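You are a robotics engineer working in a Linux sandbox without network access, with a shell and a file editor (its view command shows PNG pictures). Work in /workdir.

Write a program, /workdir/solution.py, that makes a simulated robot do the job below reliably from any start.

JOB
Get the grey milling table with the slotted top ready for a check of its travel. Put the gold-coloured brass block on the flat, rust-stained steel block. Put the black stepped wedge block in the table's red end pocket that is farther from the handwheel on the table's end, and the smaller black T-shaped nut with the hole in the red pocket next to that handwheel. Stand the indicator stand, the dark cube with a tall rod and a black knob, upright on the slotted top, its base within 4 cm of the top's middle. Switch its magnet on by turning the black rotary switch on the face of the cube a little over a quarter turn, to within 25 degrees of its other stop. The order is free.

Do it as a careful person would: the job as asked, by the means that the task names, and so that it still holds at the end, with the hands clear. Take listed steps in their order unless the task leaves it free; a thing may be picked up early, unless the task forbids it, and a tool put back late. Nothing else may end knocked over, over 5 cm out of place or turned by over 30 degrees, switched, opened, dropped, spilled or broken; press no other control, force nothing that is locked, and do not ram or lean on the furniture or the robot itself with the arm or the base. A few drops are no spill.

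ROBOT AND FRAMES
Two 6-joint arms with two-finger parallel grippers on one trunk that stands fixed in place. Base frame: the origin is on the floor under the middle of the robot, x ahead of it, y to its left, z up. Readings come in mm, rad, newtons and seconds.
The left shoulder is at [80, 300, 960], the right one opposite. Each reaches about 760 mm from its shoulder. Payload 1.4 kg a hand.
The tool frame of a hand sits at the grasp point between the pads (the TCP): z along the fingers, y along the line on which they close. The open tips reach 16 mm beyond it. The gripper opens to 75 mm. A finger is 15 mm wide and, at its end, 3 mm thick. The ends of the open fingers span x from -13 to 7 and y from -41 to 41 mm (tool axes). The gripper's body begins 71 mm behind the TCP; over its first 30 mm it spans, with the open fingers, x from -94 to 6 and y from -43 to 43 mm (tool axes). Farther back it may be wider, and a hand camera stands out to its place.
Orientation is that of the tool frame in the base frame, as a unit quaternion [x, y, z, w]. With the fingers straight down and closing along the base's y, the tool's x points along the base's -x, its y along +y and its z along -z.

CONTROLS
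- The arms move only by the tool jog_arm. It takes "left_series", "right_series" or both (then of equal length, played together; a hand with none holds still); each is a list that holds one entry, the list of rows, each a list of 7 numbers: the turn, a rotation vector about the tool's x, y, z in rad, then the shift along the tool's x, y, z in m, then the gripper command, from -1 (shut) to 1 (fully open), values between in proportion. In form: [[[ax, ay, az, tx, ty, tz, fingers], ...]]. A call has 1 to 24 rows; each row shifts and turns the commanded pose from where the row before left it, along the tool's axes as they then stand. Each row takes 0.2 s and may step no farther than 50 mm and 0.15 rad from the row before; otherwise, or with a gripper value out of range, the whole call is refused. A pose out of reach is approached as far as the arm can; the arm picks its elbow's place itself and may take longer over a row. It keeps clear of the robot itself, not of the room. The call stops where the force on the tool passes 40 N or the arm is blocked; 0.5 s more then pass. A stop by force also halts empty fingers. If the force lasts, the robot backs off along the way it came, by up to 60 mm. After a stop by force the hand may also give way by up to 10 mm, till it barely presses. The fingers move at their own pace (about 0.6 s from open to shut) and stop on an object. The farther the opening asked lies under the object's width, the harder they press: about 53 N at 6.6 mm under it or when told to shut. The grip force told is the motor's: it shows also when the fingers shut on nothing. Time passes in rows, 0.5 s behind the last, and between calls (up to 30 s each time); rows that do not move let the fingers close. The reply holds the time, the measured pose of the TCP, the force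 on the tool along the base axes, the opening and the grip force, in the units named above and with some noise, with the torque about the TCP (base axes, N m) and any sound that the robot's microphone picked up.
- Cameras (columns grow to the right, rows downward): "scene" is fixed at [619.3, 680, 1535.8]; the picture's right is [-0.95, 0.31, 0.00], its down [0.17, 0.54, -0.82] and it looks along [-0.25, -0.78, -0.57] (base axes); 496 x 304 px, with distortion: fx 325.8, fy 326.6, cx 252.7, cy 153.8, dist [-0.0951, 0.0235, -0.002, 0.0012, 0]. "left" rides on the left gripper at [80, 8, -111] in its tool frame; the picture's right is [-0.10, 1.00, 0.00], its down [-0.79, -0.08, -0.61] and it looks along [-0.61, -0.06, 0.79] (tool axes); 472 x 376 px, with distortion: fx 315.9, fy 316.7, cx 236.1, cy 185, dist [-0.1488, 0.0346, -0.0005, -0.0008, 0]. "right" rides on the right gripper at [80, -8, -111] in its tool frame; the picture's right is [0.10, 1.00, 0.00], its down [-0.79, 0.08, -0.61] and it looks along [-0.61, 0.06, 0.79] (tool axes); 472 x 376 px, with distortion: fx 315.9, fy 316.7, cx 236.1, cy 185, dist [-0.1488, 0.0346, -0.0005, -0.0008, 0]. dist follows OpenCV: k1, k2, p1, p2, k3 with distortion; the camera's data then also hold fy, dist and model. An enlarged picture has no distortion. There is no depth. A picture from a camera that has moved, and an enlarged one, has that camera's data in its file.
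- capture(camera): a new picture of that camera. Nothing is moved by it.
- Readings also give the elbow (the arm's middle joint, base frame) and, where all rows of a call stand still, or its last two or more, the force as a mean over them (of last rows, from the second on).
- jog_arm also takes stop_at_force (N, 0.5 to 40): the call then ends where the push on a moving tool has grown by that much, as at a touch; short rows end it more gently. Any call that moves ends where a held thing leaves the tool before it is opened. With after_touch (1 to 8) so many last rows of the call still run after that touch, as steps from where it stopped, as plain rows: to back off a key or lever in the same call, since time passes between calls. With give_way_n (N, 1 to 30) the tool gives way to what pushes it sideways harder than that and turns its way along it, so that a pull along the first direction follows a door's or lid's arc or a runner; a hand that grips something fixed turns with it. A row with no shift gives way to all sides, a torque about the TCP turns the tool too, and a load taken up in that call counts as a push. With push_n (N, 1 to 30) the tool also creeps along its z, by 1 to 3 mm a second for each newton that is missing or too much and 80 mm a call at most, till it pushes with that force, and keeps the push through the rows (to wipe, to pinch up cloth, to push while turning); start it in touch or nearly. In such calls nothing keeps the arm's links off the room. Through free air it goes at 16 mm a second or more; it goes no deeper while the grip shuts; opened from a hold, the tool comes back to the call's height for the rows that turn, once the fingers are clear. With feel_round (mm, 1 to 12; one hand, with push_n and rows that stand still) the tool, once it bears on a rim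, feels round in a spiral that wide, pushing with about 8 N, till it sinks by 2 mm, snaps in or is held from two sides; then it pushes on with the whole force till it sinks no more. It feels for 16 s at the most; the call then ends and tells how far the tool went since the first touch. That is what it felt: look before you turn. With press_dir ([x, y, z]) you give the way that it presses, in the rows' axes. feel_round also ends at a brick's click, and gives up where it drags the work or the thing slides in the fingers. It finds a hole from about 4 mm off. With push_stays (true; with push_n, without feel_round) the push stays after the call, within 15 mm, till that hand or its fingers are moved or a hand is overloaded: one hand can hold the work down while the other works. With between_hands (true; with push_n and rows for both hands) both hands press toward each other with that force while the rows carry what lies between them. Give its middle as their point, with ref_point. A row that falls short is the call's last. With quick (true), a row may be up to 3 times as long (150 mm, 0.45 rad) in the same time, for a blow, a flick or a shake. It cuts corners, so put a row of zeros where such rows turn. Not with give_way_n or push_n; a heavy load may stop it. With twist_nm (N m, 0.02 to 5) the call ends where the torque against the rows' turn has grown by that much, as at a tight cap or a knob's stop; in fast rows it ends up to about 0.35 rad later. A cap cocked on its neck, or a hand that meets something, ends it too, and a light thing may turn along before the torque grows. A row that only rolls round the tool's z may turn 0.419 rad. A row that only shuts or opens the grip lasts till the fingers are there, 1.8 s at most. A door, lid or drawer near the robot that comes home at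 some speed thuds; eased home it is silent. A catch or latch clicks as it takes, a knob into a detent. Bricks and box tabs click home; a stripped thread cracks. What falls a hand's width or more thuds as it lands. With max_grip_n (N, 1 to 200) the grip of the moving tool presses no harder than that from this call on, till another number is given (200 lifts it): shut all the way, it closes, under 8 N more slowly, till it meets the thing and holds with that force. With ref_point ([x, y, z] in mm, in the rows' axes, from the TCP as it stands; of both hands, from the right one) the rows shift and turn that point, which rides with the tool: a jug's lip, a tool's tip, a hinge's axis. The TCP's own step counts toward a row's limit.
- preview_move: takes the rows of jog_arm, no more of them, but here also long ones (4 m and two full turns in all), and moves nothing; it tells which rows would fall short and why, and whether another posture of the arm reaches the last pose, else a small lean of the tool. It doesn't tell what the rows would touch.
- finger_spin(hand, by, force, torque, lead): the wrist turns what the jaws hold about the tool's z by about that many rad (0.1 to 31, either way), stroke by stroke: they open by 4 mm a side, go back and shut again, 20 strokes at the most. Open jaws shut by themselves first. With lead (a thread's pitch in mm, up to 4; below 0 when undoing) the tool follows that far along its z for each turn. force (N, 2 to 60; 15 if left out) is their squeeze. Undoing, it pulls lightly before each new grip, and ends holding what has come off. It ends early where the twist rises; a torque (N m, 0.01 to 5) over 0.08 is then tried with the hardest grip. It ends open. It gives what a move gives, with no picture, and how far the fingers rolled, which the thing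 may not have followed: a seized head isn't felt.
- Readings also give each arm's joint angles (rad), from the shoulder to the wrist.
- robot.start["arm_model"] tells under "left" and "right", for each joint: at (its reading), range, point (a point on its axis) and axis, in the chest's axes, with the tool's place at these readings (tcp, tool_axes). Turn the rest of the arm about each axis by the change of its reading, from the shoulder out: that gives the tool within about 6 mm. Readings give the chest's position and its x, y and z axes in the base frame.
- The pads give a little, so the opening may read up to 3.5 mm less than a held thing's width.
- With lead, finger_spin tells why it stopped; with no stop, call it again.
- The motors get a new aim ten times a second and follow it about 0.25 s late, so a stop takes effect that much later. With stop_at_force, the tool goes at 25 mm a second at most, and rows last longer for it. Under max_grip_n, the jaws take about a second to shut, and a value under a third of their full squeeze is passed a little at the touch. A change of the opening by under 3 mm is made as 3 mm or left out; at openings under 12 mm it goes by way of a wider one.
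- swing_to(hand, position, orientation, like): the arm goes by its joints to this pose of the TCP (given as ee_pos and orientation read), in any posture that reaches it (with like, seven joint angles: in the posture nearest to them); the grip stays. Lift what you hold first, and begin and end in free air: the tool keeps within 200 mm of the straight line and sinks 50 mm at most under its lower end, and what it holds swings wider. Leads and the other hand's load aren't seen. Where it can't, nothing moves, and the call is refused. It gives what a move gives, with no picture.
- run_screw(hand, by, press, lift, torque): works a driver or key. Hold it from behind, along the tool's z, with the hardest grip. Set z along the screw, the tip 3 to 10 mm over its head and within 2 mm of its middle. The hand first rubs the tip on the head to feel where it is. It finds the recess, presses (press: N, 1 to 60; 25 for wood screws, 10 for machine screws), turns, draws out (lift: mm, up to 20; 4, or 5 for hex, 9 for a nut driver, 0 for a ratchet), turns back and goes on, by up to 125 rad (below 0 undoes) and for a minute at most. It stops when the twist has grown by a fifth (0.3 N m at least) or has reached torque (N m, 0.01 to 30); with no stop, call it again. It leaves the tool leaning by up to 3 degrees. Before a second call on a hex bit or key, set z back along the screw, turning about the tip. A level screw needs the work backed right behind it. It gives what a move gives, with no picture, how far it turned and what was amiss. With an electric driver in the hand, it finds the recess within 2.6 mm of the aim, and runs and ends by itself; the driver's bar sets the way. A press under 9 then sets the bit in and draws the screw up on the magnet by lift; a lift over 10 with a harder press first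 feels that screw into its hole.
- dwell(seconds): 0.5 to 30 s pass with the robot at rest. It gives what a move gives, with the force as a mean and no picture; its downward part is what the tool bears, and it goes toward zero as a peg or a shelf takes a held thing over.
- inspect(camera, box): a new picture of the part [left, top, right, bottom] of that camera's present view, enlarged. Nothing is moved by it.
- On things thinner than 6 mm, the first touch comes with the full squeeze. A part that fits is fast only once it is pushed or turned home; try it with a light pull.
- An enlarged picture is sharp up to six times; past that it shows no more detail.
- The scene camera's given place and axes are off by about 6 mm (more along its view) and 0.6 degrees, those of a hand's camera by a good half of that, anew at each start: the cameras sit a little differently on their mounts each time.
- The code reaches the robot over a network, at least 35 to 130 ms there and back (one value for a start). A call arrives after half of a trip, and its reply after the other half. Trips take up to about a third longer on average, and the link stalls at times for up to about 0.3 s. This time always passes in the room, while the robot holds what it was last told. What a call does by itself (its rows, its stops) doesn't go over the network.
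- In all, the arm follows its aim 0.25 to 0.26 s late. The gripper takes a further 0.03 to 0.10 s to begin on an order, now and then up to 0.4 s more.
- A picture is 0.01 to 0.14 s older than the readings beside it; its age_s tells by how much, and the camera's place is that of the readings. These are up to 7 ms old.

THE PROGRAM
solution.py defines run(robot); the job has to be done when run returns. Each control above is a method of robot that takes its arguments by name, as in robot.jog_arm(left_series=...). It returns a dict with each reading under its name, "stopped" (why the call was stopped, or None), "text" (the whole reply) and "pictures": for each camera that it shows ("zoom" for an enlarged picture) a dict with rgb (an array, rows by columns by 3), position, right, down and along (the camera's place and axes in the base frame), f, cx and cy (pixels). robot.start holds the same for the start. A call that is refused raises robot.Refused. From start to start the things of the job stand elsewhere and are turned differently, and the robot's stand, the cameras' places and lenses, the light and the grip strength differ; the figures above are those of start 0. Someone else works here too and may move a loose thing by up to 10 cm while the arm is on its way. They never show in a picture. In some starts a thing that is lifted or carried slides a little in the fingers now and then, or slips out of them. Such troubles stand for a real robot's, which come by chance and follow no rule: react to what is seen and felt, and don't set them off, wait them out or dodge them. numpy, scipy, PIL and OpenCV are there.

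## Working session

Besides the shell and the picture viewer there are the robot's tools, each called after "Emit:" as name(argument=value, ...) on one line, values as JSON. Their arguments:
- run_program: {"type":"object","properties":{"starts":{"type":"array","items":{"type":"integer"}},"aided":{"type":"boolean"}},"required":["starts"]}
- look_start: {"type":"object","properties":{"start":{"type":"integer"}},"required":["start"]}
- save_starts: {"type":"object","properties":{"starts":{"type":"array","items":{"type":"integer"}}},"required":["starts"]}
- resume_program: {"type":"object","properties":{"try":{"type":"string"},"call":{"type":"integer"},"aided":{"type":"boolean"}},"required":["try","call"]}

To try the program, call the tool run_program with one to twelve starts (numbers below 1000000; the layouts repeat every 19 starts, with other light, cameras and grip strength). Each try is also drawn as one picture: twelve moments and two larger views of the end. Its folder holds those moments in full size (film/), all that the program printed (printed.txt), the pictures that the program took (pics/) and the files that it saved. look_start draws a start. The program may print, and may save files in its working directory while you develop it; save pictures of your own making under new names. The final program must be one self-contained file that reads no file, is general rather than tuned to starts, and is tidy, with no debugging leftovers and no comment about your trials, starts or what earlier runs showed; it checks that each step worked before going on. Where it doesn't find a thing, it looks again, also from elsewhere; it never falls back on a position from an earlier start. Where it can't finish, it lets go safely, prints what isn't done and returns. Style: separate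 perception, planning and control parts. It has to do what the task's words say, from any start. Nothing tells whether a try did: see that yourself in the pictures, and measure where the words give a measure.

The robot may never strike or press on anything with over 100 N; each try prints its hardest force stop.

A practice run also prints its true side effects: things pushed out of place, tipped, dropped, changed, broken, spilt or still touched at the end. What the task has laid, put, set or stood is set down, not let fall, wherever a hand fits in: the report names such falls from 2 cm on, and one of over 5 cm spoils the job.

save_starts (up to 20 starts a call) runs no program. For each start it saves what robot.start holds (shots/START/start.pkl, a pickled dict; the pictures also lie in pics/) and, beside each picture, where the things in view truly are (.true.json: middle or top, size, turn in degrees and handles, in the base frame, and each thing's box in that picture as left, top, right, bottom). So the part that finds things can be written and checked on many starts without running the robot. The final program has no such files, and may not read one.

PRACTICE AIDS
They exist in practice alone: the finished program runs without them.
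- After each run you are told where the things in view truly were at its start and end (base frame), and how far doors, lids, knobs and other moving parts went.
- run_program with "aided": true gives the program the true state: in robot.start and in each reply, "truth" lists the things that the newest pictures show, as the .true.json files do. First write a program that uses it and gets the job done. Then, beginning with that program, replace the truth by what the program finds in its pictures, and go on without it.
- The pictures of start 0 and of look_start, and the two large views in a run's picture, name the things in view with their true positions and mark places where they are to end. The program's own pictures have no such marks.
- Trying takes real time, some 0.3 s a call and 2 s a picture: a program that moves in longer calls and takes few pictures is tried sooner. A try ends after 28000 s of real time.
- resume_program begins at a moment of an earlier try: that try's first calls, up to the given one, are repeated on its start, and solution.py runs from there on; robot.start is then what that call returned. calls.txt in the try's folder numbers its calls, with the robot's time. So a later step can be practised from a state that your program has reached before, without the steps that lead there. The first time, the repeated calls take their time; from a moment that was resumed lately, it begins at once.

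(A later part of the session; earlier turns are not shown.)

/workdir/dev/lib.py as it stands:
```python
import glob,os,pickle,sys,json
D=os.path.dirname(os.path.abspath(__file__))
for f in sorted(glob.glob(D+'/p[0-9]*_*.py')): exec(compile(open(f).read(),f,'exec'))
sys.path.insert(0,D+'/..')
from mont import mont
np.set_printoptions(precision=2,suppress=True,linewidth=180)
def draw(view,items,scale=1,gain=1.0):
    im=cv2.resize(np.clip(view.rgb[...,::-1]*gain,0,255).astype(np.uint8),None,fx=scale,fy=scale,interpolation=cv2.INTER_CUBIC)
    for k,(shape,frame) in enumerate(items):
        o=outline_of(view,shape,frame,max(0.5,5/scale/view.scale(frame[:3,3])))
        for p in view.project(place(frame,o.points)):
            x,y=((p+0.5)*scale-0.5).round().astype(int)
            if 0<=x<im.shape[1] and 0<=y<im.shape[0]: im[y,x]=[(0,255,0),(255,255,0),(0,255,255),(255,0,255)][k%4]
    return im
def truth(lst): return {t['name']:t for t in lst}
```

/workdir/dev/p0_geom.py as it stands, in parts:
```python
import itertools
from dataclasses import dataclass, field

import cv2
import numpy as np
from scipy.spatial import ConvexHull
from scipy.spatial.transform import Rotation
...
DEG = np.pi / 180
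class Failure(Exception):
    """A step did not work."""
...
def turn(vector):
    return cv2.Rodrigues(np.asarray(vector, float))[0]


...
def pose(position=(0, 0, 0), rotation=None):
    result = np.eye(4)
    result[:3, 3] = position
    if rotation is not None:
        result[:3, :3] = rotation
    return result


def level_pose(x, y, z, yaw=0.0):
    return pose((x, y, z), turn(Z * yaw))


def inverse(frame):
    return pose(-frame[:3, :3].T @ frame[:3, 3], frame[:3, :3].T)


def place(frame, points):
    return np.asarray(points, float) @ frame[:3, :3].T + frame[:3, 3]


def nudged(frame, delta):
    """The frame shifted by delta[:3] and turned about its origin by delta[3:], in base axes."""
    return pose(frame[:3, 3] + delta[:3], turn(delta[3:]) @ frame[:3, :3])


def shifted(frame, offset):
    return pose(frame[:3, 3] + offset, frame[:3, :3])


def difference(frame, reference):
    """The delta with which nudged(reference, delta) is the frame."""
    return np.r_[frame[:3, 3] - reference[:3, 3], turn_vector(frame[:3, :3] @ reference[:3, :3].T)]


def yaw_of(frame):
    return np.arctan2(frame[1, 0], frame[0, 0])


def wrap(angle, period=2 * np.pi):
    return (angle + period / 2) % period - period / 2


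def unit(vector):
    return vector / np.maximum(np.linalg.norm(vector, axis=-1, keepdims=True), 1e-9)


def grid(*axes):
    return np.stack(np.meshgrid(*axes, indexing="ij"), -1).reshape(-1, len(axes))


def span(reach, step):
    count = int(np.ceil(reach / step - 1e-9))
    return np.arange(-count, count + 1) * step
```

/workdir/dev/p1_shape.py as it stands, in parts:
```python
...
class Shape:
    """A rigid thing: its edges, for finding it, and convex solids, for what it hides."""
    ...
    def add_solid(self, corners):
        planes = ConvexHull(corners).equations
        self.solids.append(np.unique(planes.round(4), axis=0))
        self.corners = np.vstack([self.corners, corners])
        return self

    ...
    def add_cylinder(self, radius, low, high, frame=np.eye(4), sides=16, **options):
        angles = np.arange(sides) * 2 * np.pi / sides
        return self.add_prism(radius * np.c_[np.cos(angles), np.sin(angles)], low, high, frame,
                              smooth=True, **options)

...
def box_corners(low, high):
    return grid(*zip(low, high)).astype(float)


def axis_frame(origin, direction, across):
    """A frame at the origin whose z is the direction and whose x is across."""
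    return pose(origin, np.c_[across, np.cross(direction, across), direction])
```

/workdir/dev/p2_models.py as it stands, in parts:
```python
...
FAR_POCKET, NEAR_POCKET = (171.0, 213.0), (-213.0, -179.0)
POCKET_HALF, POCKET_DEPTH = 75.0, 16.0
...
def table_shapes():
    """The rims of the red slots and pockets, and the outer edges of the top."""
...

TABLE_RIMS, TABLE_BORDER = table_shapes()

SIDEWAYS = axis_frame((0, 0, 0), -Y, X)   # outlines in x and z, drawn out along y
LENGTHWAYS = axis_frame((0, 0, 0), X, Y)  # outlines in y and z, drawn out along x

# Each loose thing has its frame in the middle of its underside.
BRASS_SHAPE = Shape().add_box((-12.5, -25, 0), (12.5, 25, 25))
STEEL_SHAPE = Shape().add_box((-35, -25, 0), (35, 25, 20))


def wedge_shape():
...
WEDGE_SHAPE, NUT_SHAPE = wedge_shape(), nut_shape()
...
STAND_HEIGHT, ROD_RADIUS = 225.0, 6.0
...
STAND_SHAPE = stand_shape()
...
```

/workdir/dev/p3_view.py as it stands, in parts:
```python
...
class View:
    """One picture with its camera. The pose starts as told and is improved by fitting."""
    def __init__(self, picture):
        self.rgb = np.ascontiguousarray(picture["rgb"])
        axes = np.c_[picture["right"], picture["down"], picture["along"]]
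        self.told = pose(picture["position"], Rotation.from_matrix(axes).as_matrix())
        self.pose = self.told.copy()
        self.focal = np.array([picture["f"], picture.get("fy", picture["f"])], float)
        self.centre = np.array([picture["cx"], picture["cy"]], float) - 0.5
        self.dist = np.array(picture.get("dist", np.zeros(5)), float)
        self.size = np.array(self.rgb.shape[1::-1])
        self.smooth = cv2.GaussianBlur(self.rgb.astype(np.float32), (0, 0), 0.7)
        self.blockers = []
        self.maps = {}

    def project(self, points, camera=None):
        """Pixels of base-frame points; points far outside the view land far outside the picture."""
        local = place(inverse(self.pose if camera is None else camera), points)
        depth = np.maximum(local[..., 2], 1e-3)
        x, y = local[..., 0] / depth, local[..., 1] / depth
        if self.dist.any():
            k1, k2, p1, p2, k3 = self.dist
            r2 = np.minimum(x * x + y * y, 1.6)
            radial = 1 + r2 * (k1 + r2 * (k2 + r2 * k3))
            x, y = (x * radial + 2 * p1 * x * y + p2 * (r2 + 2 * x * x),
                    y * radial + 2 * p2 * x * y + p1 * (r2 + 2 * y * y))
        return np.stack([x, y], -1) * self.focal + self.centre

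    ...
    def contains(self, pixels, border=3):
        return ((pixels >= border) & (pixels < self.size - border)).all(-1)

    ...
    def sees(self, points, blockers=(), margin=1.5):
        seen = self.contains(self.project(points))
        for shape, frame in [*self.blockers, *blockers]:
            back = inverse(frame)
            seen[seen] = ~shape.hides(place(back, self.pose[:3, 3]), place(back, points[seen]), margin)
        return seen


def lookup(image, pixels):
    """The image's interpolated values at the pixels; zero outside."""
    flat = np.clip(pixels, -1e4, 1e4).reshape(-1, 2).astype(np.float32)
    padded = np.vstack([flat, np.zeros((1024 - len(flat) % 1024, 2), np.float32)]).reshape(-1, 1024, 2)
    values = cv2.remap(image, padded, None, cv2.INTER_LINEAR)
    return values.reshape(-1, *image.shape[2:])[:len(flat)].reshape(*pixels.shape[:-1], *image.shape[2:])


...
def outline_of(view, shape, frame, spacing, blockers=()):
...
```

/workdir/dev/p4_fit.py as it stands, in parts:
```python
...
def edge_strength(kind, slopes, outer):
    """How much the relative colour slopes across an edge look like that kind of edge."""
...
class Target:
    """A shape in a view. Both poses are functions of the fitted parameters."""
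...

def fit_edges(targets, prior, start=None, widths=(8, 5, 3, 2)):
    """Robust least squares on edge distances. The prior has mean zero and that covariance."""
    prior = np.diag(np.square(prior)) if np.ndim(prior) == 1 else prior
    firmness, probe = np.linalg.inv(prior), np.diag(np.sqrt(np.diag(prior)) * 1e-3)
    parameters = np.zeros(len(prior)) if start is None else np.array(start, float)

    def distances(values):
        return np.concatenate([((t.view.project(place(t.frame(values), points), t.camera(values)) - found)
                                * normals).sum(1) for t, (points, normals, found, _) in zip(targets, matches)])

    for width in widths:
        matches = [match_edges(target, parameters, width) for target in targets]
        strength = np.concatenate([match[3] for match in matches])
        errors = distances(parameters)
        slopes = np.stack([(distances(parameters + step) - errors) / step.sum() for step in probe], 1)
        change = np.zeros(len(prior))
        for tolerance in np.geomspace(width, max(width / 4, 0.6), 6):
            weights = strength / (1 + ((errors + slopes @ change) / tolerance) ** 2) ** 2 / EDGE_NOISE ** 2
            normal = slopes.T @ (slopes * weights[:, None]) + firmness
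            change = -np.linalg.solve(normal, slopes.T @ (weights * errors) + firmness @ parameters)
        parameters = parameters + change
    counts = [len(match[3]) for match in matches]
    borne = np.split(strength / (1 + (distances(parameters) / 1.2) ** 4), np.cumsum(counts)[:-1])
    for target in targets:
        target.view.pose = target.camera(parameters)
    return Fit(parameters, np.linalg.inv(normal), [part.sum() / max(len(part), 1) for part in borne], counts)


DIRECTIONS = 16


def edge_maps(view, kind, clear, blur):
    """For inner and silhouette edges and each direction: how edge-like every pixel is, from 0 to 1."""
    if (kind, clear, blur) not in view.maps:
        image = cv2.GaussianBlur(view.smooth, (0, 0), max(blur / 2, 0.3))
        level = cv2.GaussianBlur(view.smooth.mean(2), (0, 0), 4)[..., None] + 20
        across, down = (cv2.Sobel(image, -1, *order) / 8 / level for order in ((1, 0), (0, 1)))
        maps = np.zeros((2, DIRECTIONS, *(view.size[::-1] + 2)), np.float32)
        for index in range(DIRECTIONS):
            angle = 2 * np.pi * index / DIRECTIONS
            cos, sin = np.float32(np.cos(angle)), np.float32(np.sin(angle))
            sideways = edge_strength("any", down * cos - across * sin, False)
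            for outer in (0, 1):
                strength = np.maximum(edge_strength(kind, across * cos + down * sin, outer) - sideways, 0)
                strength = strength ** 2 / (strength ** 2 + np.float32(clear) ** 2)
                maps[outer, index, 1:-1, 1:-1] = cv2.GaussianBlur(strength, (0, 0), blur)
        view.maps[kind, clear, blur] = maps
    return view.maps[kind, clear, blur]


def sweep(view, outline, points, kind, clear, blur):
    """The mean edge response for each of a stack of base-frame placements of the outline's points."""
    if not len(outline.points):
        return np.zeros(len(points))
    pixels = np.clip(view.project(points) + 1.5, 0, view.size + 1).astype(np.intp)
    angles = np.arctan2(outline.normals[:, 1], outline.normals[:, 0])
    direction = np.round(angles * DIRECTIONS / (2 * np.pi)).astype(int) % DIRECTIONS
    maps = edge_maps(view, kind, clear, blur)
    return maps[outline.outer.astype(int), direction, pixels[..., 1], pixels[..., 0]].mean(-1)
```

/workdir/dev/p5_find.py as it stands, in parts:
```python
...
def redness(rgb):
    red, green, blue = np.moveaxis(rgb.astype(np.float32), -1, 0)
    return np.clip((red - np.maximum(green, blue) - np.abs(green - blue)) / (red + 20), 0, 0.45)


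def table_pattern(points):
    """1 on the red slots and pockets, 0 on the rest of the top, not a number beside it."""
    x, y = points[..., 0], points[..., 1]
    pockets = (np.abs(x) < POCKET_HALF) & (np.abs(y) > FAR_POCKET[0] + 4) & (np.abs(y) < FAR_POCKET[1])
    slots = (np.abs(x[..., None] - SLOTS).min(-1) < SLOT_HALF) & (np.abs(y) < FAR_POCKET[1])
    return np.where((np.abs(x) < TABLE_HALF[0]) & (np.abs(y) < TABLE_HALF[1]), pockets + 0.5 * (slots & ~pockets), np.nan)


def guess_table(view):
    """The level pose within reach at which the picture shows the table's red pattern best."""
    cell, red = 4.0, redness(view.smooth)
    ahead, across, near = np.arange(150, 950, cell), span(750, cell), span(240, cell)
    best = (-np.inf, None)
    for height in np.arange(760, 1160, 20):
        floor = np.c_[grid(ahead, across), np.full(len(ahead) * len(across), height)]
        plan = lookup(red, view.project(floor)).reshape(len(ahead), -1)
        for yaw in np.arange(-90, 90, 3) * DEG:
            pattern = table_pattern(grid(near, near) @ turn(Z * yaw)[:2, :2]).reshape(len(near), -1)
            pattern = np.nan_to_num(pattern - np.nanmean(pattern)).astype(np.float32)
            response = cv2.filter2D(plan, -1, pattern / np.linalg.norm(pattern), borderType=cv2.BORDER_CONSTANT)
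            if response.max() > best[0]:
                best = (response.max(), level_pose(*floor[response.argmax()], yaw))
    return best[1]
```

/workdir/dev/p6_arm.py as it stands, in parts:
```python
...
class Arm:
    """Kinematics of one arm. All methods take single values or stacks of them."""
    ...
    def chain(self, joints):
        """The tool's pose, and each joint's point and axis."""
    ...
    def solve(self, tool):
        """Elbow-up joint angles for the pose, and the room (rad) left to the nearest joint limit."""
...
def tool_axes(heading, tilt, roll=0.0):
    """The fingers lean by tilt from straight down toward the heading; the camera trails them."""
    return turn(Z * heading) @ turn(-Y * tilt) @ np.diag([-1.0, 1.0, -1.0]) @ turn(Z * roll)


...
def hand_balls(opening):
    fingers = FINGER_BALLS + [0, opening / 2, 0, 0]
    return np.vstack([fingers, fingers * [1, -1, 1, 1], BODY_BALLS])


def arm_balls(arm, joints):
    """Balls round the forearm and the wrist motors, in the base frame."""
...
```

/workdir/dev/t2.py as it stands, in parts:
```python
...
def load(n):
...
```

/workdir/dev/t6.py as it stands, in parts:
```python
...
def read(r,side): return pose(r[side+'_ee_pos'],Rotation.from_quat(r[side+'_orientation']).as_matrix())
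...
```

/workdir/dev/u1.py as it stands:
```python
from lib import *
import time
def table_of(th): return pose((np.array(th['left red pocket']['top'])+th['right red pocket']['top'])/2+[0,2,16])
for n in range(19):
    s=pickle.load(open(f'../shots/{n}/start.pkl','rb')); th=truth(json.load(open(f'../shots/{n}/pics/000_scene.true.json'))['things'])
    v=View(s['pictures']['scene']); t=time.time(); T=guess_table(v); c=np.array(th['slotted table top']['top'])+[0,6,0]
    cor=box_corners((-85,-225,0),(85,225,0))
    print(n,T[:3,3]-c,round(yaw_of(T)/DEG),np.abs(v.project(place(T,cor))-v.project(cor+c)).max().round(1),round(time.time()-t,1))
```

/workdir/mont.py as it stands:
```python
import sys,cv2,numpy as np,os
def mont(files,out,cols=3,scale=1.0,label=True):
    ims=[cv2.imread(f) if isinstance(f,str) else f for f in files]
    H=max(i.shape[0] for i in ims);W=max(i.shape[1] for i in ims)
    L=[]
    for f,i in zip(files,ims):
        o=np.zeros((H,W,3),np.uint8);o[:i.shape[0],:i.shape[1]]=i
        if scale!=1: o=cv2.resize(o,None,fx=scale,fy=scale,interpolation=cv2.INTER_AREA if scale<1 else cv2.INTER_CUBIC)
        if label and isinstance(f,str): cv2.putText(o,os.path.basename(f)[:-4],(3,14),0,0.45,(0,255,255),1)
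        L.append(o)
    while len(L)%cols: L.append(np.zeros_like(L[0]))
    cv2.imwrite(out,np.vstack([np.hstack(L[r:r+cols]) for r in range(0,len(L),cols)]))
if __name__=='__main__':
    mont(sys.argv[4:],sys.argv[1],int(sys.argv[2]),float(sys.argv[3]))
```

```bash
cd /workdir/dev; python3 - <<'E'
s=open('p5_find.py').read()
i=s.index('def guess_table')
s=s[:i]+'''def guess_table(view):
    """The level pose within reach at which the picture shows the table's red pattern best."""
    cell, red = 6.0, cv2.GaussianBlur(redness(view.smooth), (0, 0), 0.7)
    ahead, across, near = np.arange(150, 950, cell), span(700, cell), span(240, cell)
    floors = [np.c_[grid(ahead, across), np.full(len(ahead) * len(across), z)] for z in range(800, 1160, 40)]
    plans = [lookup(red, view.project(floor)).reshape(len(ahead), -1) for floor in floors]
    best = (-np.inf, None)
    for yaw in np.arange(-90, 90, 4) * DEG:
        pattern = table_pattern(grid(near, near) @ turn(Z * yaw)[:2, :2]).reshape(len(near), -1)
        pattern = np.nan_to_num(pattern - np.nanmean(pattern)).astype(np.float32)
        for floor, plan in zip(floors, plans):
            response = cv2.filter2D(plan, -1, pattern / np.linalg.norm(pattern), borderType=cv2.BORDER_CONSTANT)
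            if response.max() > best[0]:
                best = (response.max(), level_pose(*floor[response.argmax()], yaw))
    return best[1]
'''
open('p5_find.py','w').write(s)
E
timeout 500 python3 -u u1.py
```

```text
0 [11. 20. 23.] -2 8.5 6.0
1 [ -9.   0. -17.] 2 7.0 6.0
2 [ -2. -10. -17.] -2 6.5 6.1
3 [-12. -10. -17.] 2 6.2 6.2
4 [  2.  -6. -17.] 2 5.1 6.0
5 [ 15.  12. -17.] 2 4.0 5.7
6 [ -1. -30. -17.] 2 7.5 5.7
7 [  3.   8. -17.] -2 5.3 5.7
8 [ -3. -26. -17.] 2 4.2 5.3
9 [ -2.  -8. -17.] 2 5.5 5.2
10 [ 15.   6. -17.] 2 4.9 5.4
11 [ -1. -16. -17.] 2 3.0 5.6
12 [ -9. -12.  23.] -2 4.3 5.7
13 [  1.   0. -17.] 2 4.6 5.6
14 [-20. -36. -57.] -2 6.4 5.4
15 [ -1.   6. -17.] -2 3.0 5.4
16 [-14.   6. -17.] -2 6.4 5.2
17 [ -3. -16. -17.] -2 3.6 4.4
18 [  9. -26. -17.] -2 5.8 4.4
```

```bash
cd /workdir/dev; cat > u2.py <<'E'
from lib import *
for n in range(19):
    s=pickle.load(open(f'../shots/{n}/start.pkl','rb')); th=truth(json.load(open(f'../shots/{n}/pics/000_scene.true.json'))['things'])
    c=np.array(th['slotted table top']['top'])+[0,6,0]; eye=np.array(s['pictures']['scene']['position'])
    P=np.vstack([np.c_[grid(np.linspace(-85,85,4),np.linspace(-225,225,10)),np.zeros(40)],np.c_[grid(np.linspace(-140,100,5),np.linspace(240,520,6)),np.full(30,-97)]])+c
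    out=[]
    for side,sg in (('left',1),('right',-1)):
        a=Arm(s,side); row=[]
        for sw in (20,50,80,110):
            T=pose(a.base*[1,1,0]+turn(Z*sg*sw*DEG)@[225,0,1060],tool_axes(sg*sw*DEG,25*DEG)); q,room=a.solve(T)
            L,r=arm_balls(a,q); B=hand_balls(75); _,pts,_=a.chain(q)
            C=np.vstack([L,place(T,B[:,:3]),np.linspace(pts[1],pts[2],6)]); r=np.r_[r,B[:,3],[45]*6]
            d=unit(P-eye); t=(C-eye)@d.T; dist=np.sqrt(np.maximum(((C-eye)**2).sum(1)[:,None]-t**2,0))
            row.append(int(((dist<r[:,None]+10)&(t<np.linalg.norm(P-eye,axis=1))).any(0).sum()))
        out.append(row)
    print(n,eye.round(),c,out,q.round(2) if n==0 else '',room.round(2) if n==0 else '', np.round(s['left_ee_pos']),[ (k[:5],th[k]['centre'][:2],th[k]['yaw']) for k in ('steel block','magnetic indicator stand') if k in th])
print(a.limits)
E
python3 u2.py
```

```text
0 [ 619.  680. 1536.] [ 529. -122.  977.] [[0, 0, 0, 0], [0, 0, 0, 0]] [-1.92 -0.36  1.81  1.26  1.57 -0.  ] 0.28 [306. 300. 885.] [('steel', [430.0, 170.0], -90.0), ('magne', [550.0, 230.0], -90.0)]
1 [ 674.  481. 1776.] [579. -72. 977.] [[0, 0, 0, 0], [0, 0, 0, 0]]   [397. 302. 885.] [('steel', [480.0, 220.0], -90.0), ('magne', [600.0, 280.0], -90.0)]
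2 [ 943. -492. 1735.] [ 578. -272.  977.] [[0, 0, 0, 0], [0, 0, 0, 0]]   [398. 300. 885.] [('steel', [453.0, 83.0], 162.0), ('magne', [582.0, 148.0], -31.0)]
3 [ 674.  446. 1755.] [ 528. -122.  977.] [[0, 0, 0, 0], [0, 0, 0, 0]]   [306. 300. 884.] [('steel', [429.0, 276.0], -94.0), ('magne', [563.0, 152.0], -146.0)]
4 [ 687.  604. 1540.] [ 478. -222.  977.] [[0, 0, 0, 0], [0, 0, 0, 0]]   [ 305.  303. 1032.] [('steel', [351.0, 53.0], -6.0), ('magne', [453.0, 121.0], -102.0)]
5 [ 179. -512. 1706.] [579. -72. 977.] [[0, 0, 0, 0], [0, 0, 0, 0]]   [306. 300. 885.] [('steel', [468.0, 202.0], 175.0), ('magne', [523.0, 300.0], -85.0)]
6 [ 636.  522. 1748.] [529. -72. 977.] [[0, 0, 0, 0], [0, 0, 0, 0]]   [306. 300. 885.] [('steel', [452.0, 308.0], 118.0), ('magne', [541.0, 196.0], -61.0)]
7 [ 145. -424. 1751.] [ 579. -122.  977.] [[0, 0, 0, 0], [0, 0, 0, 0]]   [397. 302. 885.] [('steel', [480.0, 170.0], -90.0), ('magne', [600.0, 230.0], -90.0)]
8 [ 774.  569. 1634.] [ 579. -172.  977.] [[0, 0, 0, 0], [0, 0, 0, 0]]   [398. 298. 885.] [('steel', [490.0, 202.0], -34.0), ('magne', [660.0, 188.0], -126.0)]
9 [1038.  352. 1579.] [ 578. -172.  977.] [[0, 0, 0, 0], [0, 0, 0, 0]]   [396. 299. 886.] [('steel', [454.0, 108.0], -83.0), ('magne', [614.0, 164.0], 39.0)]
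10 [ 108. -628. 1536.] [579. -72. 977.] [[0, 0, 0, 0], [29, 0, 0, 0]]   [398. 301. 888.] [('steel', [461.0, 205.0], -5.0), ('magne', [642.0, 342.0], -105.0)]
11 [ 835.  626. 2039.] [ 529. -272.  977.] [[0, 0, 0, 0], [0, 0, 0, 0]]   [306. 302. 885.] [('steel', [430.0, 82.0], 40.0), ('magne', [507.0, -36.0], -72.0)]
12 [ 106. -496. 1766.] [ 579. -222.  977.] [[0, 0, 0, 0], [0, 0, 0, 0]]   [396. 303. 885.] [('steel', [480.0, 70.0], -90.0), ('magne', [600.0, 130.0], -90.0)]
13 [ 800.  717. 2018.] [479. -72. 977.] [[0, 0, 0, 0], [0, 0, 0, 0]]   [296. 245. 888.] [('steel', [364.0, 251.0], 49.0), ('magne', [542.0, 376.0], -111.0)]
14 [ 860.  515. 1632.] [ 578. -222.  977.] [[0, 0, 0, 0], [0, 0, 0, 0]]   [400. 298. 892.] [('steel', [458.0, 107.0], -102.0), ('magne', [685.0, 131.0], 108.0)]
15 [ 668. -485. 1747.] [529. -72. 977.] [[0, 0, 0, 0], [0, 0, 0, 0]]   [305. 302. 885.] [('steel', [485.0, 272.0], 166.0), ('magne', [591.0, 382.0], -43.0)]
16 [ 954. -271. 1776.] [578. -72. 977.] [[0, 0, 0, 0], [0, 0, 0, 0]]   [399. 301. 888.] [('steel', [490.0, 334.0], 134.0), ('magne', [669.0, 314.0], -44.0)]
17 [ 560.  522. 1736.] [ 579. -122.  977.] [[0, 0, 0, 0], [0, 0, 0, 0]]   [398. 298. 886.] [('steel', [480.0, 170.0], -90.0), ('magne', [600.0, 230.0], -90.0)]
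18 [ 157.  363. 1777.] [ 579. -172.  977.] [[1, 0, 0, 0], [0, 0, 0, 0]]   [397. 300. 885.] [('steel', [480.0, 120.0], -90.0), ('magne', [600.0, 180.0], -90.0)]
[[-2.58  3.02]
 [-1.54  2.06]
 [ 0.03  3.05]
 [-1.54  1.54]
 [ 0.03  3.11]
 [-2.06  2.06]]
```

```bash
cd /workdir/dev; python3 - <<'E'
s=open('p0_geom.py').read()
s=s.replace('''import itertools
from dataclasses import dataclass, field

import cv2
import numpy as np
from scipy.spatial''','''import copy
from dataclasses import dataclass, field

import cv2
import numpy as np
from scipy.linalg import block_diag
from scipy.sparse.csgraph import dijkstra
from scipy.spatial''')
s=s.replace('''    return pose(frame[:3, 3] + offset, frame[:3, :3])''','''    """The frame, or each of a stack of frames, moved by the offset in base axes."""
    result = np.array(frame)
    result[..., :3, 3] += offset
    return result''')
open('p0_geom.py','w').write(s)

s=open('p2_models.py').read()
s=s.replace('''TABLE_RIMS, TABLE_BORDER = table_shapes()
''','''TABLE_RIMS, TABLE_BORDER = table_shapes()
END_WHEEL = Shape().add_cylinder(44, -5, 5, axis_frame((0, -281, -23), Y, X), sides=24)
TABLE_BOXES = [((-85, -225, -35), (85, 225, -POCKET_DEPTH)),
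               ((-85, NEAR_POCKET[1], -35), (85, FAR_POCKET[0], 0)),
               ((-85, FAR_POCKET[1], -35), (85, 225, 0)), ((-85, -225, -35), (85, NEAR_POCKET[0], 0)),
               ((-85, -225, -35), (-POCKET_HALF, 225, 0)), ((POCKET_HALF, -225, -35), (85, 225, 0))]
TABLE_SHAPE = Shape()
for table_box in TABLE_BOXES:
    TABLE_SHAPE.add_solid(box_corners(*table_box))
''')
s+='''

# ---------------------------------------------------------------- the things of the job

@dataclass
class Grip:
    """A way to hold a thing, in its own frame."""
    axis: np.ndarray       # the line on which the fingers close
    centre: tuple
    width: float
    depth: float           # how far the tips reach past the centre
    lowest: float = 2.5    # the least height of the tips over what the thing rests on
    cost: float = 0.0


@dataclass(eq=False)
class Thing:
    name: str
    shape: Shape
    edges: str             # the kind of its edges in a picture
    clear: float           # the strength from which they count as seen
    period: float          # the turn after which it looks the same
    grips: list = ()
    tips: list = ()        # turns that lay it on another face
    boxes: list = None     # what it fills, as low and high corners
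    tilts: tuple = tuple(np.arange(-15, 46, 5) * DEG)
    frame: np.ndarray = None     # where it is, once found
    rest: np.ndarray = None      # how it lies: frame = a level pose on its support @ rest

    def __post_init__(self):
        self.boxes = self.boxes or [(self.shape.corners.min(0), self.shape.corners.max(0))]
        self.rests = [np.eye(4)]
        for tip in self.tips:
            corners = self.shape.corners @ turn(tip).T
            low, high = corners.min(0), corners.max(0)
            self.rests.append(pose(-np.r_[(low + high)[:2] / 2, low[2]], turn(tip)))

    @property
    def foot(self):
        return self.frame @ inverse(self.rest)

    def corners(self, frame):
        return place(frame, self.shape.corners)


def job_things():
    """The brass block, the steel block, the wedge, the nut and the stand."""
    quarter = np.pi / 2
    brass = Thing("brass block", BRASS_SHAPE, "any", 0.03, np.pi, tips=[X * quarter], grips=[
        Grip(X, (0, 0, 12.5), 25, 7), Grip(Y, (0, 0, 12.5), 50, 7, cost=0.7), Grip(Z, (0, 0, 12.5), 25, 7)])
    steel = Thing("steel block", STEEL_SHAPE, "any", 0.03, np.pi)
    wedge = Thing("wedge block", WEDGE_SHAPE, "dark", 0.03, 2 * np.pi,
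                  tips=[X * quarter, -X * quarter, -Y * quarter], grips=[
        Grip(Y, (-6, 0, 16), 25, 7), Grip(X, (-7.5, 0, 18), 17, 3, lowest=16, cost=2.0),
        Grip(Z, (-12.5, 0, 15), 30, 5, cost=1.0)])
    nut = Thing("T-nut", NUT_SHAPE, "dark", 0.03, np.pi, tips=[X * np.pi, Y * quarter], grips=[
        Grip(Y, (0, 0, 6), 18, 3), Grip(X, (0, 0, 8), 22, 3, lowest=4), Grip(Z, (0, 0, 7), 14, 5)])
    stand = Thing("indicator stand", STAND_SHAPE, "any", 0.012, 2 * np.pi, tilts=tuple(np.arange(55, 96, 10) * DEG),
                  grips=[Grip(turn(Z * yaw)[0], (0, 0, 182), 12, 16) for yaw in np.arange(0, 180, 10) * DEG],
                  boxes=[((-24, -30, 0), (24, 30, 55)), ((-14, -44, 12), (14, -30, 40)),
                         ((-10, -10, 55), (10, 21, 143)), ((-27, -17, 113), (33, 21, 151)),
                         ((-6, -6, 143), (6, 6, STAND_HEIGHT))])
    return brass, steel, wedge, nut, stand
'''
open('p2_models.py','w').write(s)

s=open('p3_view.py').read()
s=s.replace('''        self.blockers = []
''','''        self.fixtures = []     # shapes that ride with the camera, each with its pose in the camera's frame
''')
s=s.replace('''        for shape, frame in [*self.blockers, *blockers]:
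''','''        for shape, frame in [*[(shape, self.pose @ frame) for shape, frame in self.fixtures], *blockers]:
''')
open('p3_view.py','w').write(s)

s=open('p4_fit.py').read()
i=s.index('DIRECTIONS = 16')
s=s[:i]+'''DIRECTIONS = 16


def edge_maps(view, kind, clear, blur):
    """For inner and silhouette edges and each direction: how edge-like every pixel is, from 0 to 1."""
    if (kind, clear) not in view.maps:
        image = cv2.GaussianBlur(view.smooth, (0, 0), 0.6)
        level = cv2.GaussianBlur(view.smooth.mean(2), (0, 0), 4)[..., None] + 20
        across, down = (cv2.Sobel(image, -1, *order) / 8 / level for order in ((1, 0), (0, 1)))
        angles = (np.arange(DIRECTIONS) * 2 * np.pi / DIRECTIONS).astype(np.float32)
        slopes = [across * np.cos(angle) + down * np.sin(angle) for angle in angles]
        sideways = np.roll([edge_strength("any", slope, False) for slope in slopes], DIRECTIONS // 4, 0)
        strength = np.array([[edge_strength(kind, slope, outer) for slope in slopes] for outer in (False, True)])
        strength = np.maximum(strength - sideways, 0) ** 2
        view.maps[kind, clear] = np.pad(strength / (strength + np.float32(clear) ** 2), ((0, 0), (0, 0), (1, 1), (1, 1)))
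    maps = view.maps[kind, clear]
    blurred = np.array([cv2.GaussianBlur(layer, (0, 0), blur) for layer in maps.reshape(-1, *maps.shape[2:])])
    blurred[:, [0, -1]], blurred[:, :, [0, -1]] = 0, 0
    return blurred


def edge_response(maps, outline, pixels):
    """The mean edge response for each of a stack of placements of the outline's points in the picture."""
    layers, rows, columns = maps.shape
    angles = np.arctan2(outline.normals[:, 1], outline.normals[:, 0])
    layer = np.round(angles * DIRECTIONS / (2 * np.pi)).astype(int) % DIRECTIONS + DIRECTIONS * outline.outer
    column, row = (np.clip(pixels[..., i] + 1.5, 0, size - 1).astype(np.int32) for i, size in enumerate((columns, rows)))
    return maps.ravel()[(layer * rows + row) * columns + column].sum(-1) / max(len(layer), 1)


def search_edges(target, prior, tries=4000):
    """Random search, from coarse to fine, for the parameters that lay the target's edges on the picture's."""
    view, zero, root = target.view, np.zeros(len(prior)), np.linalg.cholesky(prior)
    view.pose = target.camera(zero)
    frame = target.frame(zero)
    spacing = np.clip(7 / view.scale(frame[:3, 3]), 1.5, 10.0)
    outline = outline_of(view, target.shape, frame, spacing, target.blockers)
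    if not len(outline.points):
        return zero
    pixels = np.array([view.project(place(target.frame(values), outline.points), target.camera(values))
                       for values in (zero, *root.T / 100)])
    slopes = (pixels[1:] - pixels[0]) * 100
    across = (slopes * outline.normals).sum(-1)
    firmness = across @ across.T / len(outline.points)
    random, best, spread = np.random.default_rng(0), zero[None], 1.3 * np.eye(len(prior))
    for blur in [blur for blur in (6.0, 3.0) if np.trace(firmness) > (2 * blur) ** 2] + [1.5, 1.5]:
        samples = best[random.integers(len(best), size=tries)] + random.normal(size=(tries, len(prior))) @ spread.T
        response = edge_response(edge_maps(view, target.kind, target.clear, blur), outline,
                                 pixels[0] + np.tensordot(samples, slopes, 1))
        best = samples[np.argsort(0.004 * (samples ** 2).sum(1) - response / (response.max() + 1e-9))[:40]]
        spread = np.linalg.cholesky(np.linalg.inv(4 * np.eye(len(prior)) + len(prior) * firmness / blur ** 2))
    return root @ best[0]


def locate(targets, prior):
    """Searches for the first target and then fits all of them."""
    return fit_edges(targets, prior, search_edges(targets[0], prior))


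def spreads(*values):
    """The covariance of independent parameters with these standard deviations."""
    return np.diag(np.square(np.hstack(values)))
'''
s=s.replace('''def fit_edges(targets, prior, start=None, widths=(8, 5, 3, 2)):''','''def fit_edges(targets, prior, start=None, widths=(6, 4, 3, 2)):''')
s=s.replace('''    prior = np.diag(np.square(prior)) if np.ndim(prior) == 1 else prior
''','')
open('p4_fit.py','w').write(s)
E
cat >> p5_find.py <<'E'


def table_targets(views, table, camera, blockers=()):
    """The rims in each view, and then the border in each."""
    return [Target(view, shape, table, camera, kind, 0.05, blockers)
            for shape, kind in ((TABLE_RIMS, "rim"), (TABLE_BORDER, "any")) for view in views]


def moved(frame, change):
    """The frame shifted by change[:3] and turned about the upright by change[3]."""
    return nudged(frame, np.r_[change[:3], 0, 0, change[3]])


# ---------------------------------------------------------------- perception: finding things

@dataclass
class Area:
    """A level rectangle on which a thing may rest."""
    frame: np.ndarray
    half: tuple

    def spots(self, step):
        flat = grid(span(self.half[0], step), span(self.half[1], step))
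        return place(self.frame, np.c_[flat, np.zeros(len(flat))])

    def corners(self, border, height):
        reach = np.add(self.half, border)
        return place(self.frame, box_corners((*-reach, 0), (*reach, height)))


@dataclass
class Sighting:
    frame: np.ndarray
    rest: np.ndarray
    quality: float     # from 0 to 1


def guess_places(view, thing, rests, area, taken, count):
    """The placements in the area whose outlines suit the picture best, apart from the taken spots."""
    scale = view.scale(area.frame[:3, 3])
    spots = area.spots(max(2.2 / scale, 1.0))
    spots = spots[view.contains(view.project(spots), -10)]
    for spot, radius in taken:
        spots = spots[np.linalg.norm(spots - spot, axis=1) > radius]
    if not len(spots):
        return []
    maps, guesses = edge_maps(view, thing.edges, thing.clear, 1.5), []
    middle = spots[np.linalg.norm(spots - spots.mean(0), axis=1).argmin()]
    spacing = sum(np.ptp(thing.shape.corners, axis=0)) / 25
    for rest in rests:
        for yaw in np.arange(0, thing.period, 10 * DEG):
            frame = level_pose(*middle, yaw) @ rest
            outline = outline_of(view, thing.shape, frame, spacing)
            points = (place(frame, outline.points) - middle)[None] + spots[:, None]
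            response = edge_response(maps, outline, view.project(points.astype(np.float32)))
            guesses.append(Sighting(shifted(frame, spots[response.argmax()] - middle), rest, response.max()))
    chosen = []
    for guess in sorted(guesses, key=lambda guess: -guess.quality):
        changes = [difference(guess.frame, other.frame) for other in chosen]
        if all(np.linalg.norm(change[:3]) > 12 or np.linalg.norm(change[3:]) > 25 * DEG for change in changes):
            chosen.append(guess)
    return chosen[:count]


def visible_share(view, thing, frame, blockers):
    """The share of the thing's edges that neither the blockers nor the picture's border hide."""
    points = place(frame, thing.shape.samples(4.0)[0])
    return view.sees(points, blockers, -0.5).mean()


def refine(view, thing, guess, blockers):
    """The guess, fitted to the picture."""
    camera = view.pose
    target = Target(view, thing.shape, lambda change: moved(guess.frame, change), lambda _: camera,
                    thing.edges, thing.clear, blockers)
    fit = fit_edges([target], spreads(4, 4, 0.7, 8 * DEG), widths=(4, 3, 2))
    frame = target.frame(fit.parameters)
    return Sighting(frame, guess.rest, fit.support[0] * min(visible_share(view, thing, frame, blockers) / 0.4, 1))


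def best_sighting(view, thing, rests, area, taken, blockers, count=4):
    sightings = [refine(view, thing, guess, blockers) for guess in guess_places(view, thing, rests, area, taken, count)]
    return max(sightings, key=lambda sighting: sighting.quality, default=Sighting(None, None, 0.0))


class SceneCamera:
    """The fixed camera. Its pose and the table's are fitted together and set the frame of all else."""

    def __init__(self, robot):
        self.robot = robot
        self.overview = None

    def zoom(self, points):
        """An enlarged picture that holds the points."""
        overview = self.overview
        pixels = np.clip(overview.project(points), 0, overview.size)
        low, high = pixels.min(0), pixels.max(0)
        size = np.ceil(np.clip(((high - low + 4) / overview.size).max(), 1 / 6, 1) * overview.size)
        corner = np.clip(np.round((low + high - size) / 2), 0, overview.size - size)
        reply = self.robot.inspect(camera="scene", box=[int(value) for value in (*corner, *(corner + size))])
        view = View(reply["pictures"]["zoom"])
        view.pose = overview.pose @ inverse(overview.told) @ view.told
        return view

    def find_table(self):
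        self.overview = View(self.robot.capture(camera="scene")["pictures"]["scene"])
        told, guess = self.overview.told, guess_table(self.overview)
        view = self.zoom(place(guess, box_corners((-90, -300, -20), (90, 300, 0))))
        options = []
        for ends in (guess, guess @ level_pose(0, 0, 0, np.pi)):
            targets = table_targets([view], lambda change: moved(ends, change), lambda _: told)
            fit = locate(targets, spreads(20, 20, 25, 2.5 * DEG))
            table = moved(ends, fit.parameters)
            wheel = Target(view, END_WHEEL, lambda shift: shifted(table, shift), lambda _: told)
            options.append((fit.support[0] + 0.5 * locate([wheel], spreads(2, 2, 2)).support[0], table))
        table = max(options, key=lambda option: option[0])[1]
        views = [self.zoom(Area(table @ pose(Y * y), (85, 75)).corners(8, 5)) for y in (-150, 0, 150)]
        targets = table_targets(views, lambda change: moved(table, change[6:]), lambda change: nudged(told, change[:6]))
        prior = spreads([6] * 3, [0.6 * DEG] * 3, [20] * 3, 2 * DEG)
        fit = fit_edges(targets, prior, widths=(12, 8, 6, 4, 3, 2))
        if np.mean(fit.support[:3]) < 0.5:
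            raise Failure("the milling table was not found")
        self.overview.pose = nudged(told, fit.parameters[:6])
        return moved(table, fit.parameters[6:])
E
python3 - <<'E'
s=open('/workdir/dev/p3_view.py').read()
s=s.replace('''        local = place(inverse(self.pose if camera is None else camera), points)
''','''        local = place(inverse(self.pose if camera is None else camera), points)
''')
open('/workdir/dev/p3_view.py','w').write(s)
E
cat > u3.py <<'E'
from lib import *
import time
def table_of(th): return pose((np.array(th['left red pocket']['top'])+th['right red pocket']['top'])/2+[0,2,16])
NM={'brass block':'brass block','steel block':'steel block','wedge block':'step block','T-nut':'T-slot nut','indicator stand':'magnetic indicator stand'}
for n in (9,12,14,15,16):
    L=pickle.load(open(f'../runs/005_start{n}/log.pkl','rb')); th=truth(L['start']['truth'])
    class R:
        k=0
        def capture(s,camera): return L['start']
        def inspect(s,camera,box):
            s.k+=1; return {'pictures':{'zoom':L[['tableall','table0','table1','table2'][s.k-1]]}}
    t=time.time(); sc=SceneCamera(R()); T=sc.find_table(); print(n,T[:3,3]-table_of(th)[:3,3],round(yaw_of(T)/DEG,2),round(time.time()-t,1))
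    back=table_of(th)@inverse(T)
    brass,steel,wedge,nut,stand=job_things()
    def V(k):
        v=View(L[k]); v.pose=sc.overview.pose; return v
    for thing in (brass,wedge,nut):
        t=time.time(); out=[]
        for k,y in enumerate((-115,0,115)):
            s=best_sighting(V('table%d'%k),thing,thing.rests[:1],Area(T@pose(Y*(-150,0,150)[k]),(80,75)),[],[(TABLE_SHAPE,T)])
            F=back@s.frame; tr=th[NM[thing.name]]
            out.append('%.2f %s %4.0f'%(s.quality,(F[:2,3]-tr['centre'][:2]).round(1),wrap(yaw_of(F)-tr['yaw']*DEG,thing.period)/DEG))
        print('  ',thing.name,out,round(time.time()-t,1))
    for thing in (steel,stand):
        t=time.time(); out=[]
        for k,c in (('bench0',(-50,330,-97)),('bench1',(80,400,-97))):
            s=best_sighting(V(k),thing,thing.rests[:1],Area(T@pose(c),(90,90)),[],[(TABLE_SHAPE,T)])
            F=back@s.frame; tr=th[NM[thing.name]]
            out.append('%.2f %s %4.0f'%(s.quality,(F[:2,3]-tr['centre'][:2]).round(1),wrap(yaw_of(F)-tr['yaw']*DEG,thing.period)/DEG))
        print('  ',thing.name,out,round(time.time()-t,1))
E
timeout 560 python3 -u u3.py
```

```text
9 [ -2.15 -10.72  -1.63] 0.25 9.4
   brass block ['0.54 [   7.8 -224.8]  -65', '0.49 [  12.3 -178.6]   76', '0.86 [-0.4  1.2]    1'] 7.1
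   wedge block ['0.39 [-62.8 -13.7]  -73', '0.63 [-0.2  1.5]    1', '0.39 [-80.3 269.7]  -73'] 23.1
   T-nut ['0.69 [-0.5  2. ]    0', '0.42 [ 14.1 102.3]  -62', '0.40 [  8.9 306.2]  -69'] 8.5
   steel block ['0.83 [0.1 1.7]    1', '0.39 [121.7  43.7]   32'] 2.9
   indicator stand ['0.71 [-0.6  1.2]   -0', '0.71 [-0.7  1.2]   -0'] 6.9
12 [-0.63 -9.13 10.38] -0.91 7.8
   brass block ['0.43 [  -4.5 -248.8]   90', '0.57 [  -5.7 -101.5]    1', '0.89 [-0.7  2.2]    1'] 5.8
   wedge block ['0.38 [-12.  -91.4]  -90', '0.82 [0.1 2.2]   -0', '0.32 [ 84.7 189.3]   87'] 17.3
   T-nut ['0.71 [-0.3  2.3]    0', '0.51 [  3.7 107.2]  -77', '0.47 [-26.2 185.1]   -4'] 6.5
   steel block ['0.91 [-0.5  2.2]   -0', '0.53 [136.1  88.7]   90'] 1.9
   indicator stand ['0.70 [-0.6  1.9]   -1', '0.69 [-0.8  1.7]   -0'] 4.3
14 [-6.21 -3.24 -7.73] -0.35 7.3
   brass block ['0.51 [ -12. -288.]    1', '0.50 [ -49. -205.]  -89', '0.90 [-0.3  2.2]    0'] 4.6
   wedge block ['0.49 [  70.1 -149.6]   86', '0.56 [-38.3 -46. ]   73', '0.52 [ 17.4 163.8]   98'] 15.6
   T-nut ['0.60 [ 77.6 -74.8]  -53', '0.84 [0.3 2. ]    2', '0.56 [ 77.6 128. ]  -53'] 7.7
   steel block ['0.93 [-0.2  1.4]    0', '0.50 [213.6   5.3]  -59'] 2.8
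   indicator stand ['0.43 [-80.8 -85.3]  -44', '0.68 [-0.4  2. ]    2'] 6.0
15 [-1.23  4.78 -7.75] -0.15 9.2
   brass block ['0.41 [  87.4 -323.4]   -6', '0.42 [  54.5 -138.7]   66', '0.90 [0.3 2.4]    0'] 7.1
   wedge block ['0.35 [  -7.7 -172.6] -177', '0.50 [0.4 2.7]   -0', '0.45 [ 37.  190.8]   32'] 16.2
   T-nut ['0.57 [2.2 2.2]    0', '0.47 [-15.8 226.2]  -71', '0.54 [ 46.1 354.2]   20'] 6.4
   steel block ['0.91 [0.3 2.2]    1', '0.49 [101.4 147.5]   65'] 1.9
   indicator stand ['0.50 [-200.9  -80.3] -115', '0.76 [0.5 1.9]   -1'] 4.6
16 [-2.49  1.94 -3.15] -0.07 9.2
   brass block ['0.57 [ -48.4 -259.6]   77', '0.60 [ -47.5 -115.9]  -13', '0.72 [-0.8  2.8]   -0'] 6.2
   wedge block ['0.41 [-29.6 -90.7]  112', '0.79 [-0.4  2.5]    0', '0.31 [ 73.9 102.2]  179'] 29.4
   T-nut ['0.61 [13.3  1.9]   -7', '0.51 [40.5 89.6]   83', '0.40 [ 65.9 184.3]  -21'] 8.9
   steel block ['0.80 [-0.2  2.1]   -0', '0.53 [169.8   9.7]  -88'] 2.2
   indicator stand ['0.51 [-215.1   14.4]   42', '0.77 [-0.3  2.5]   -1'] 5.2
```

```bash
cd /workdir/dev; cat > u4.py <<'E'
from lib import *
ims=[]
for n,ks in ((9,(0,1)),(12,(1,)),(14,(1,)),(15,(0,1)),(16,(0,1))):
    L=pickle.load(open(f'../runs/005_start{n}/log.pkl','rb'))
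    for k in ks: ims.append(L['table%d'%k]['rgb'][...,::-1].copy())
mont(ims,'../v/a.png',4)
E
python3 u4.py
```

```text
(no output)
```

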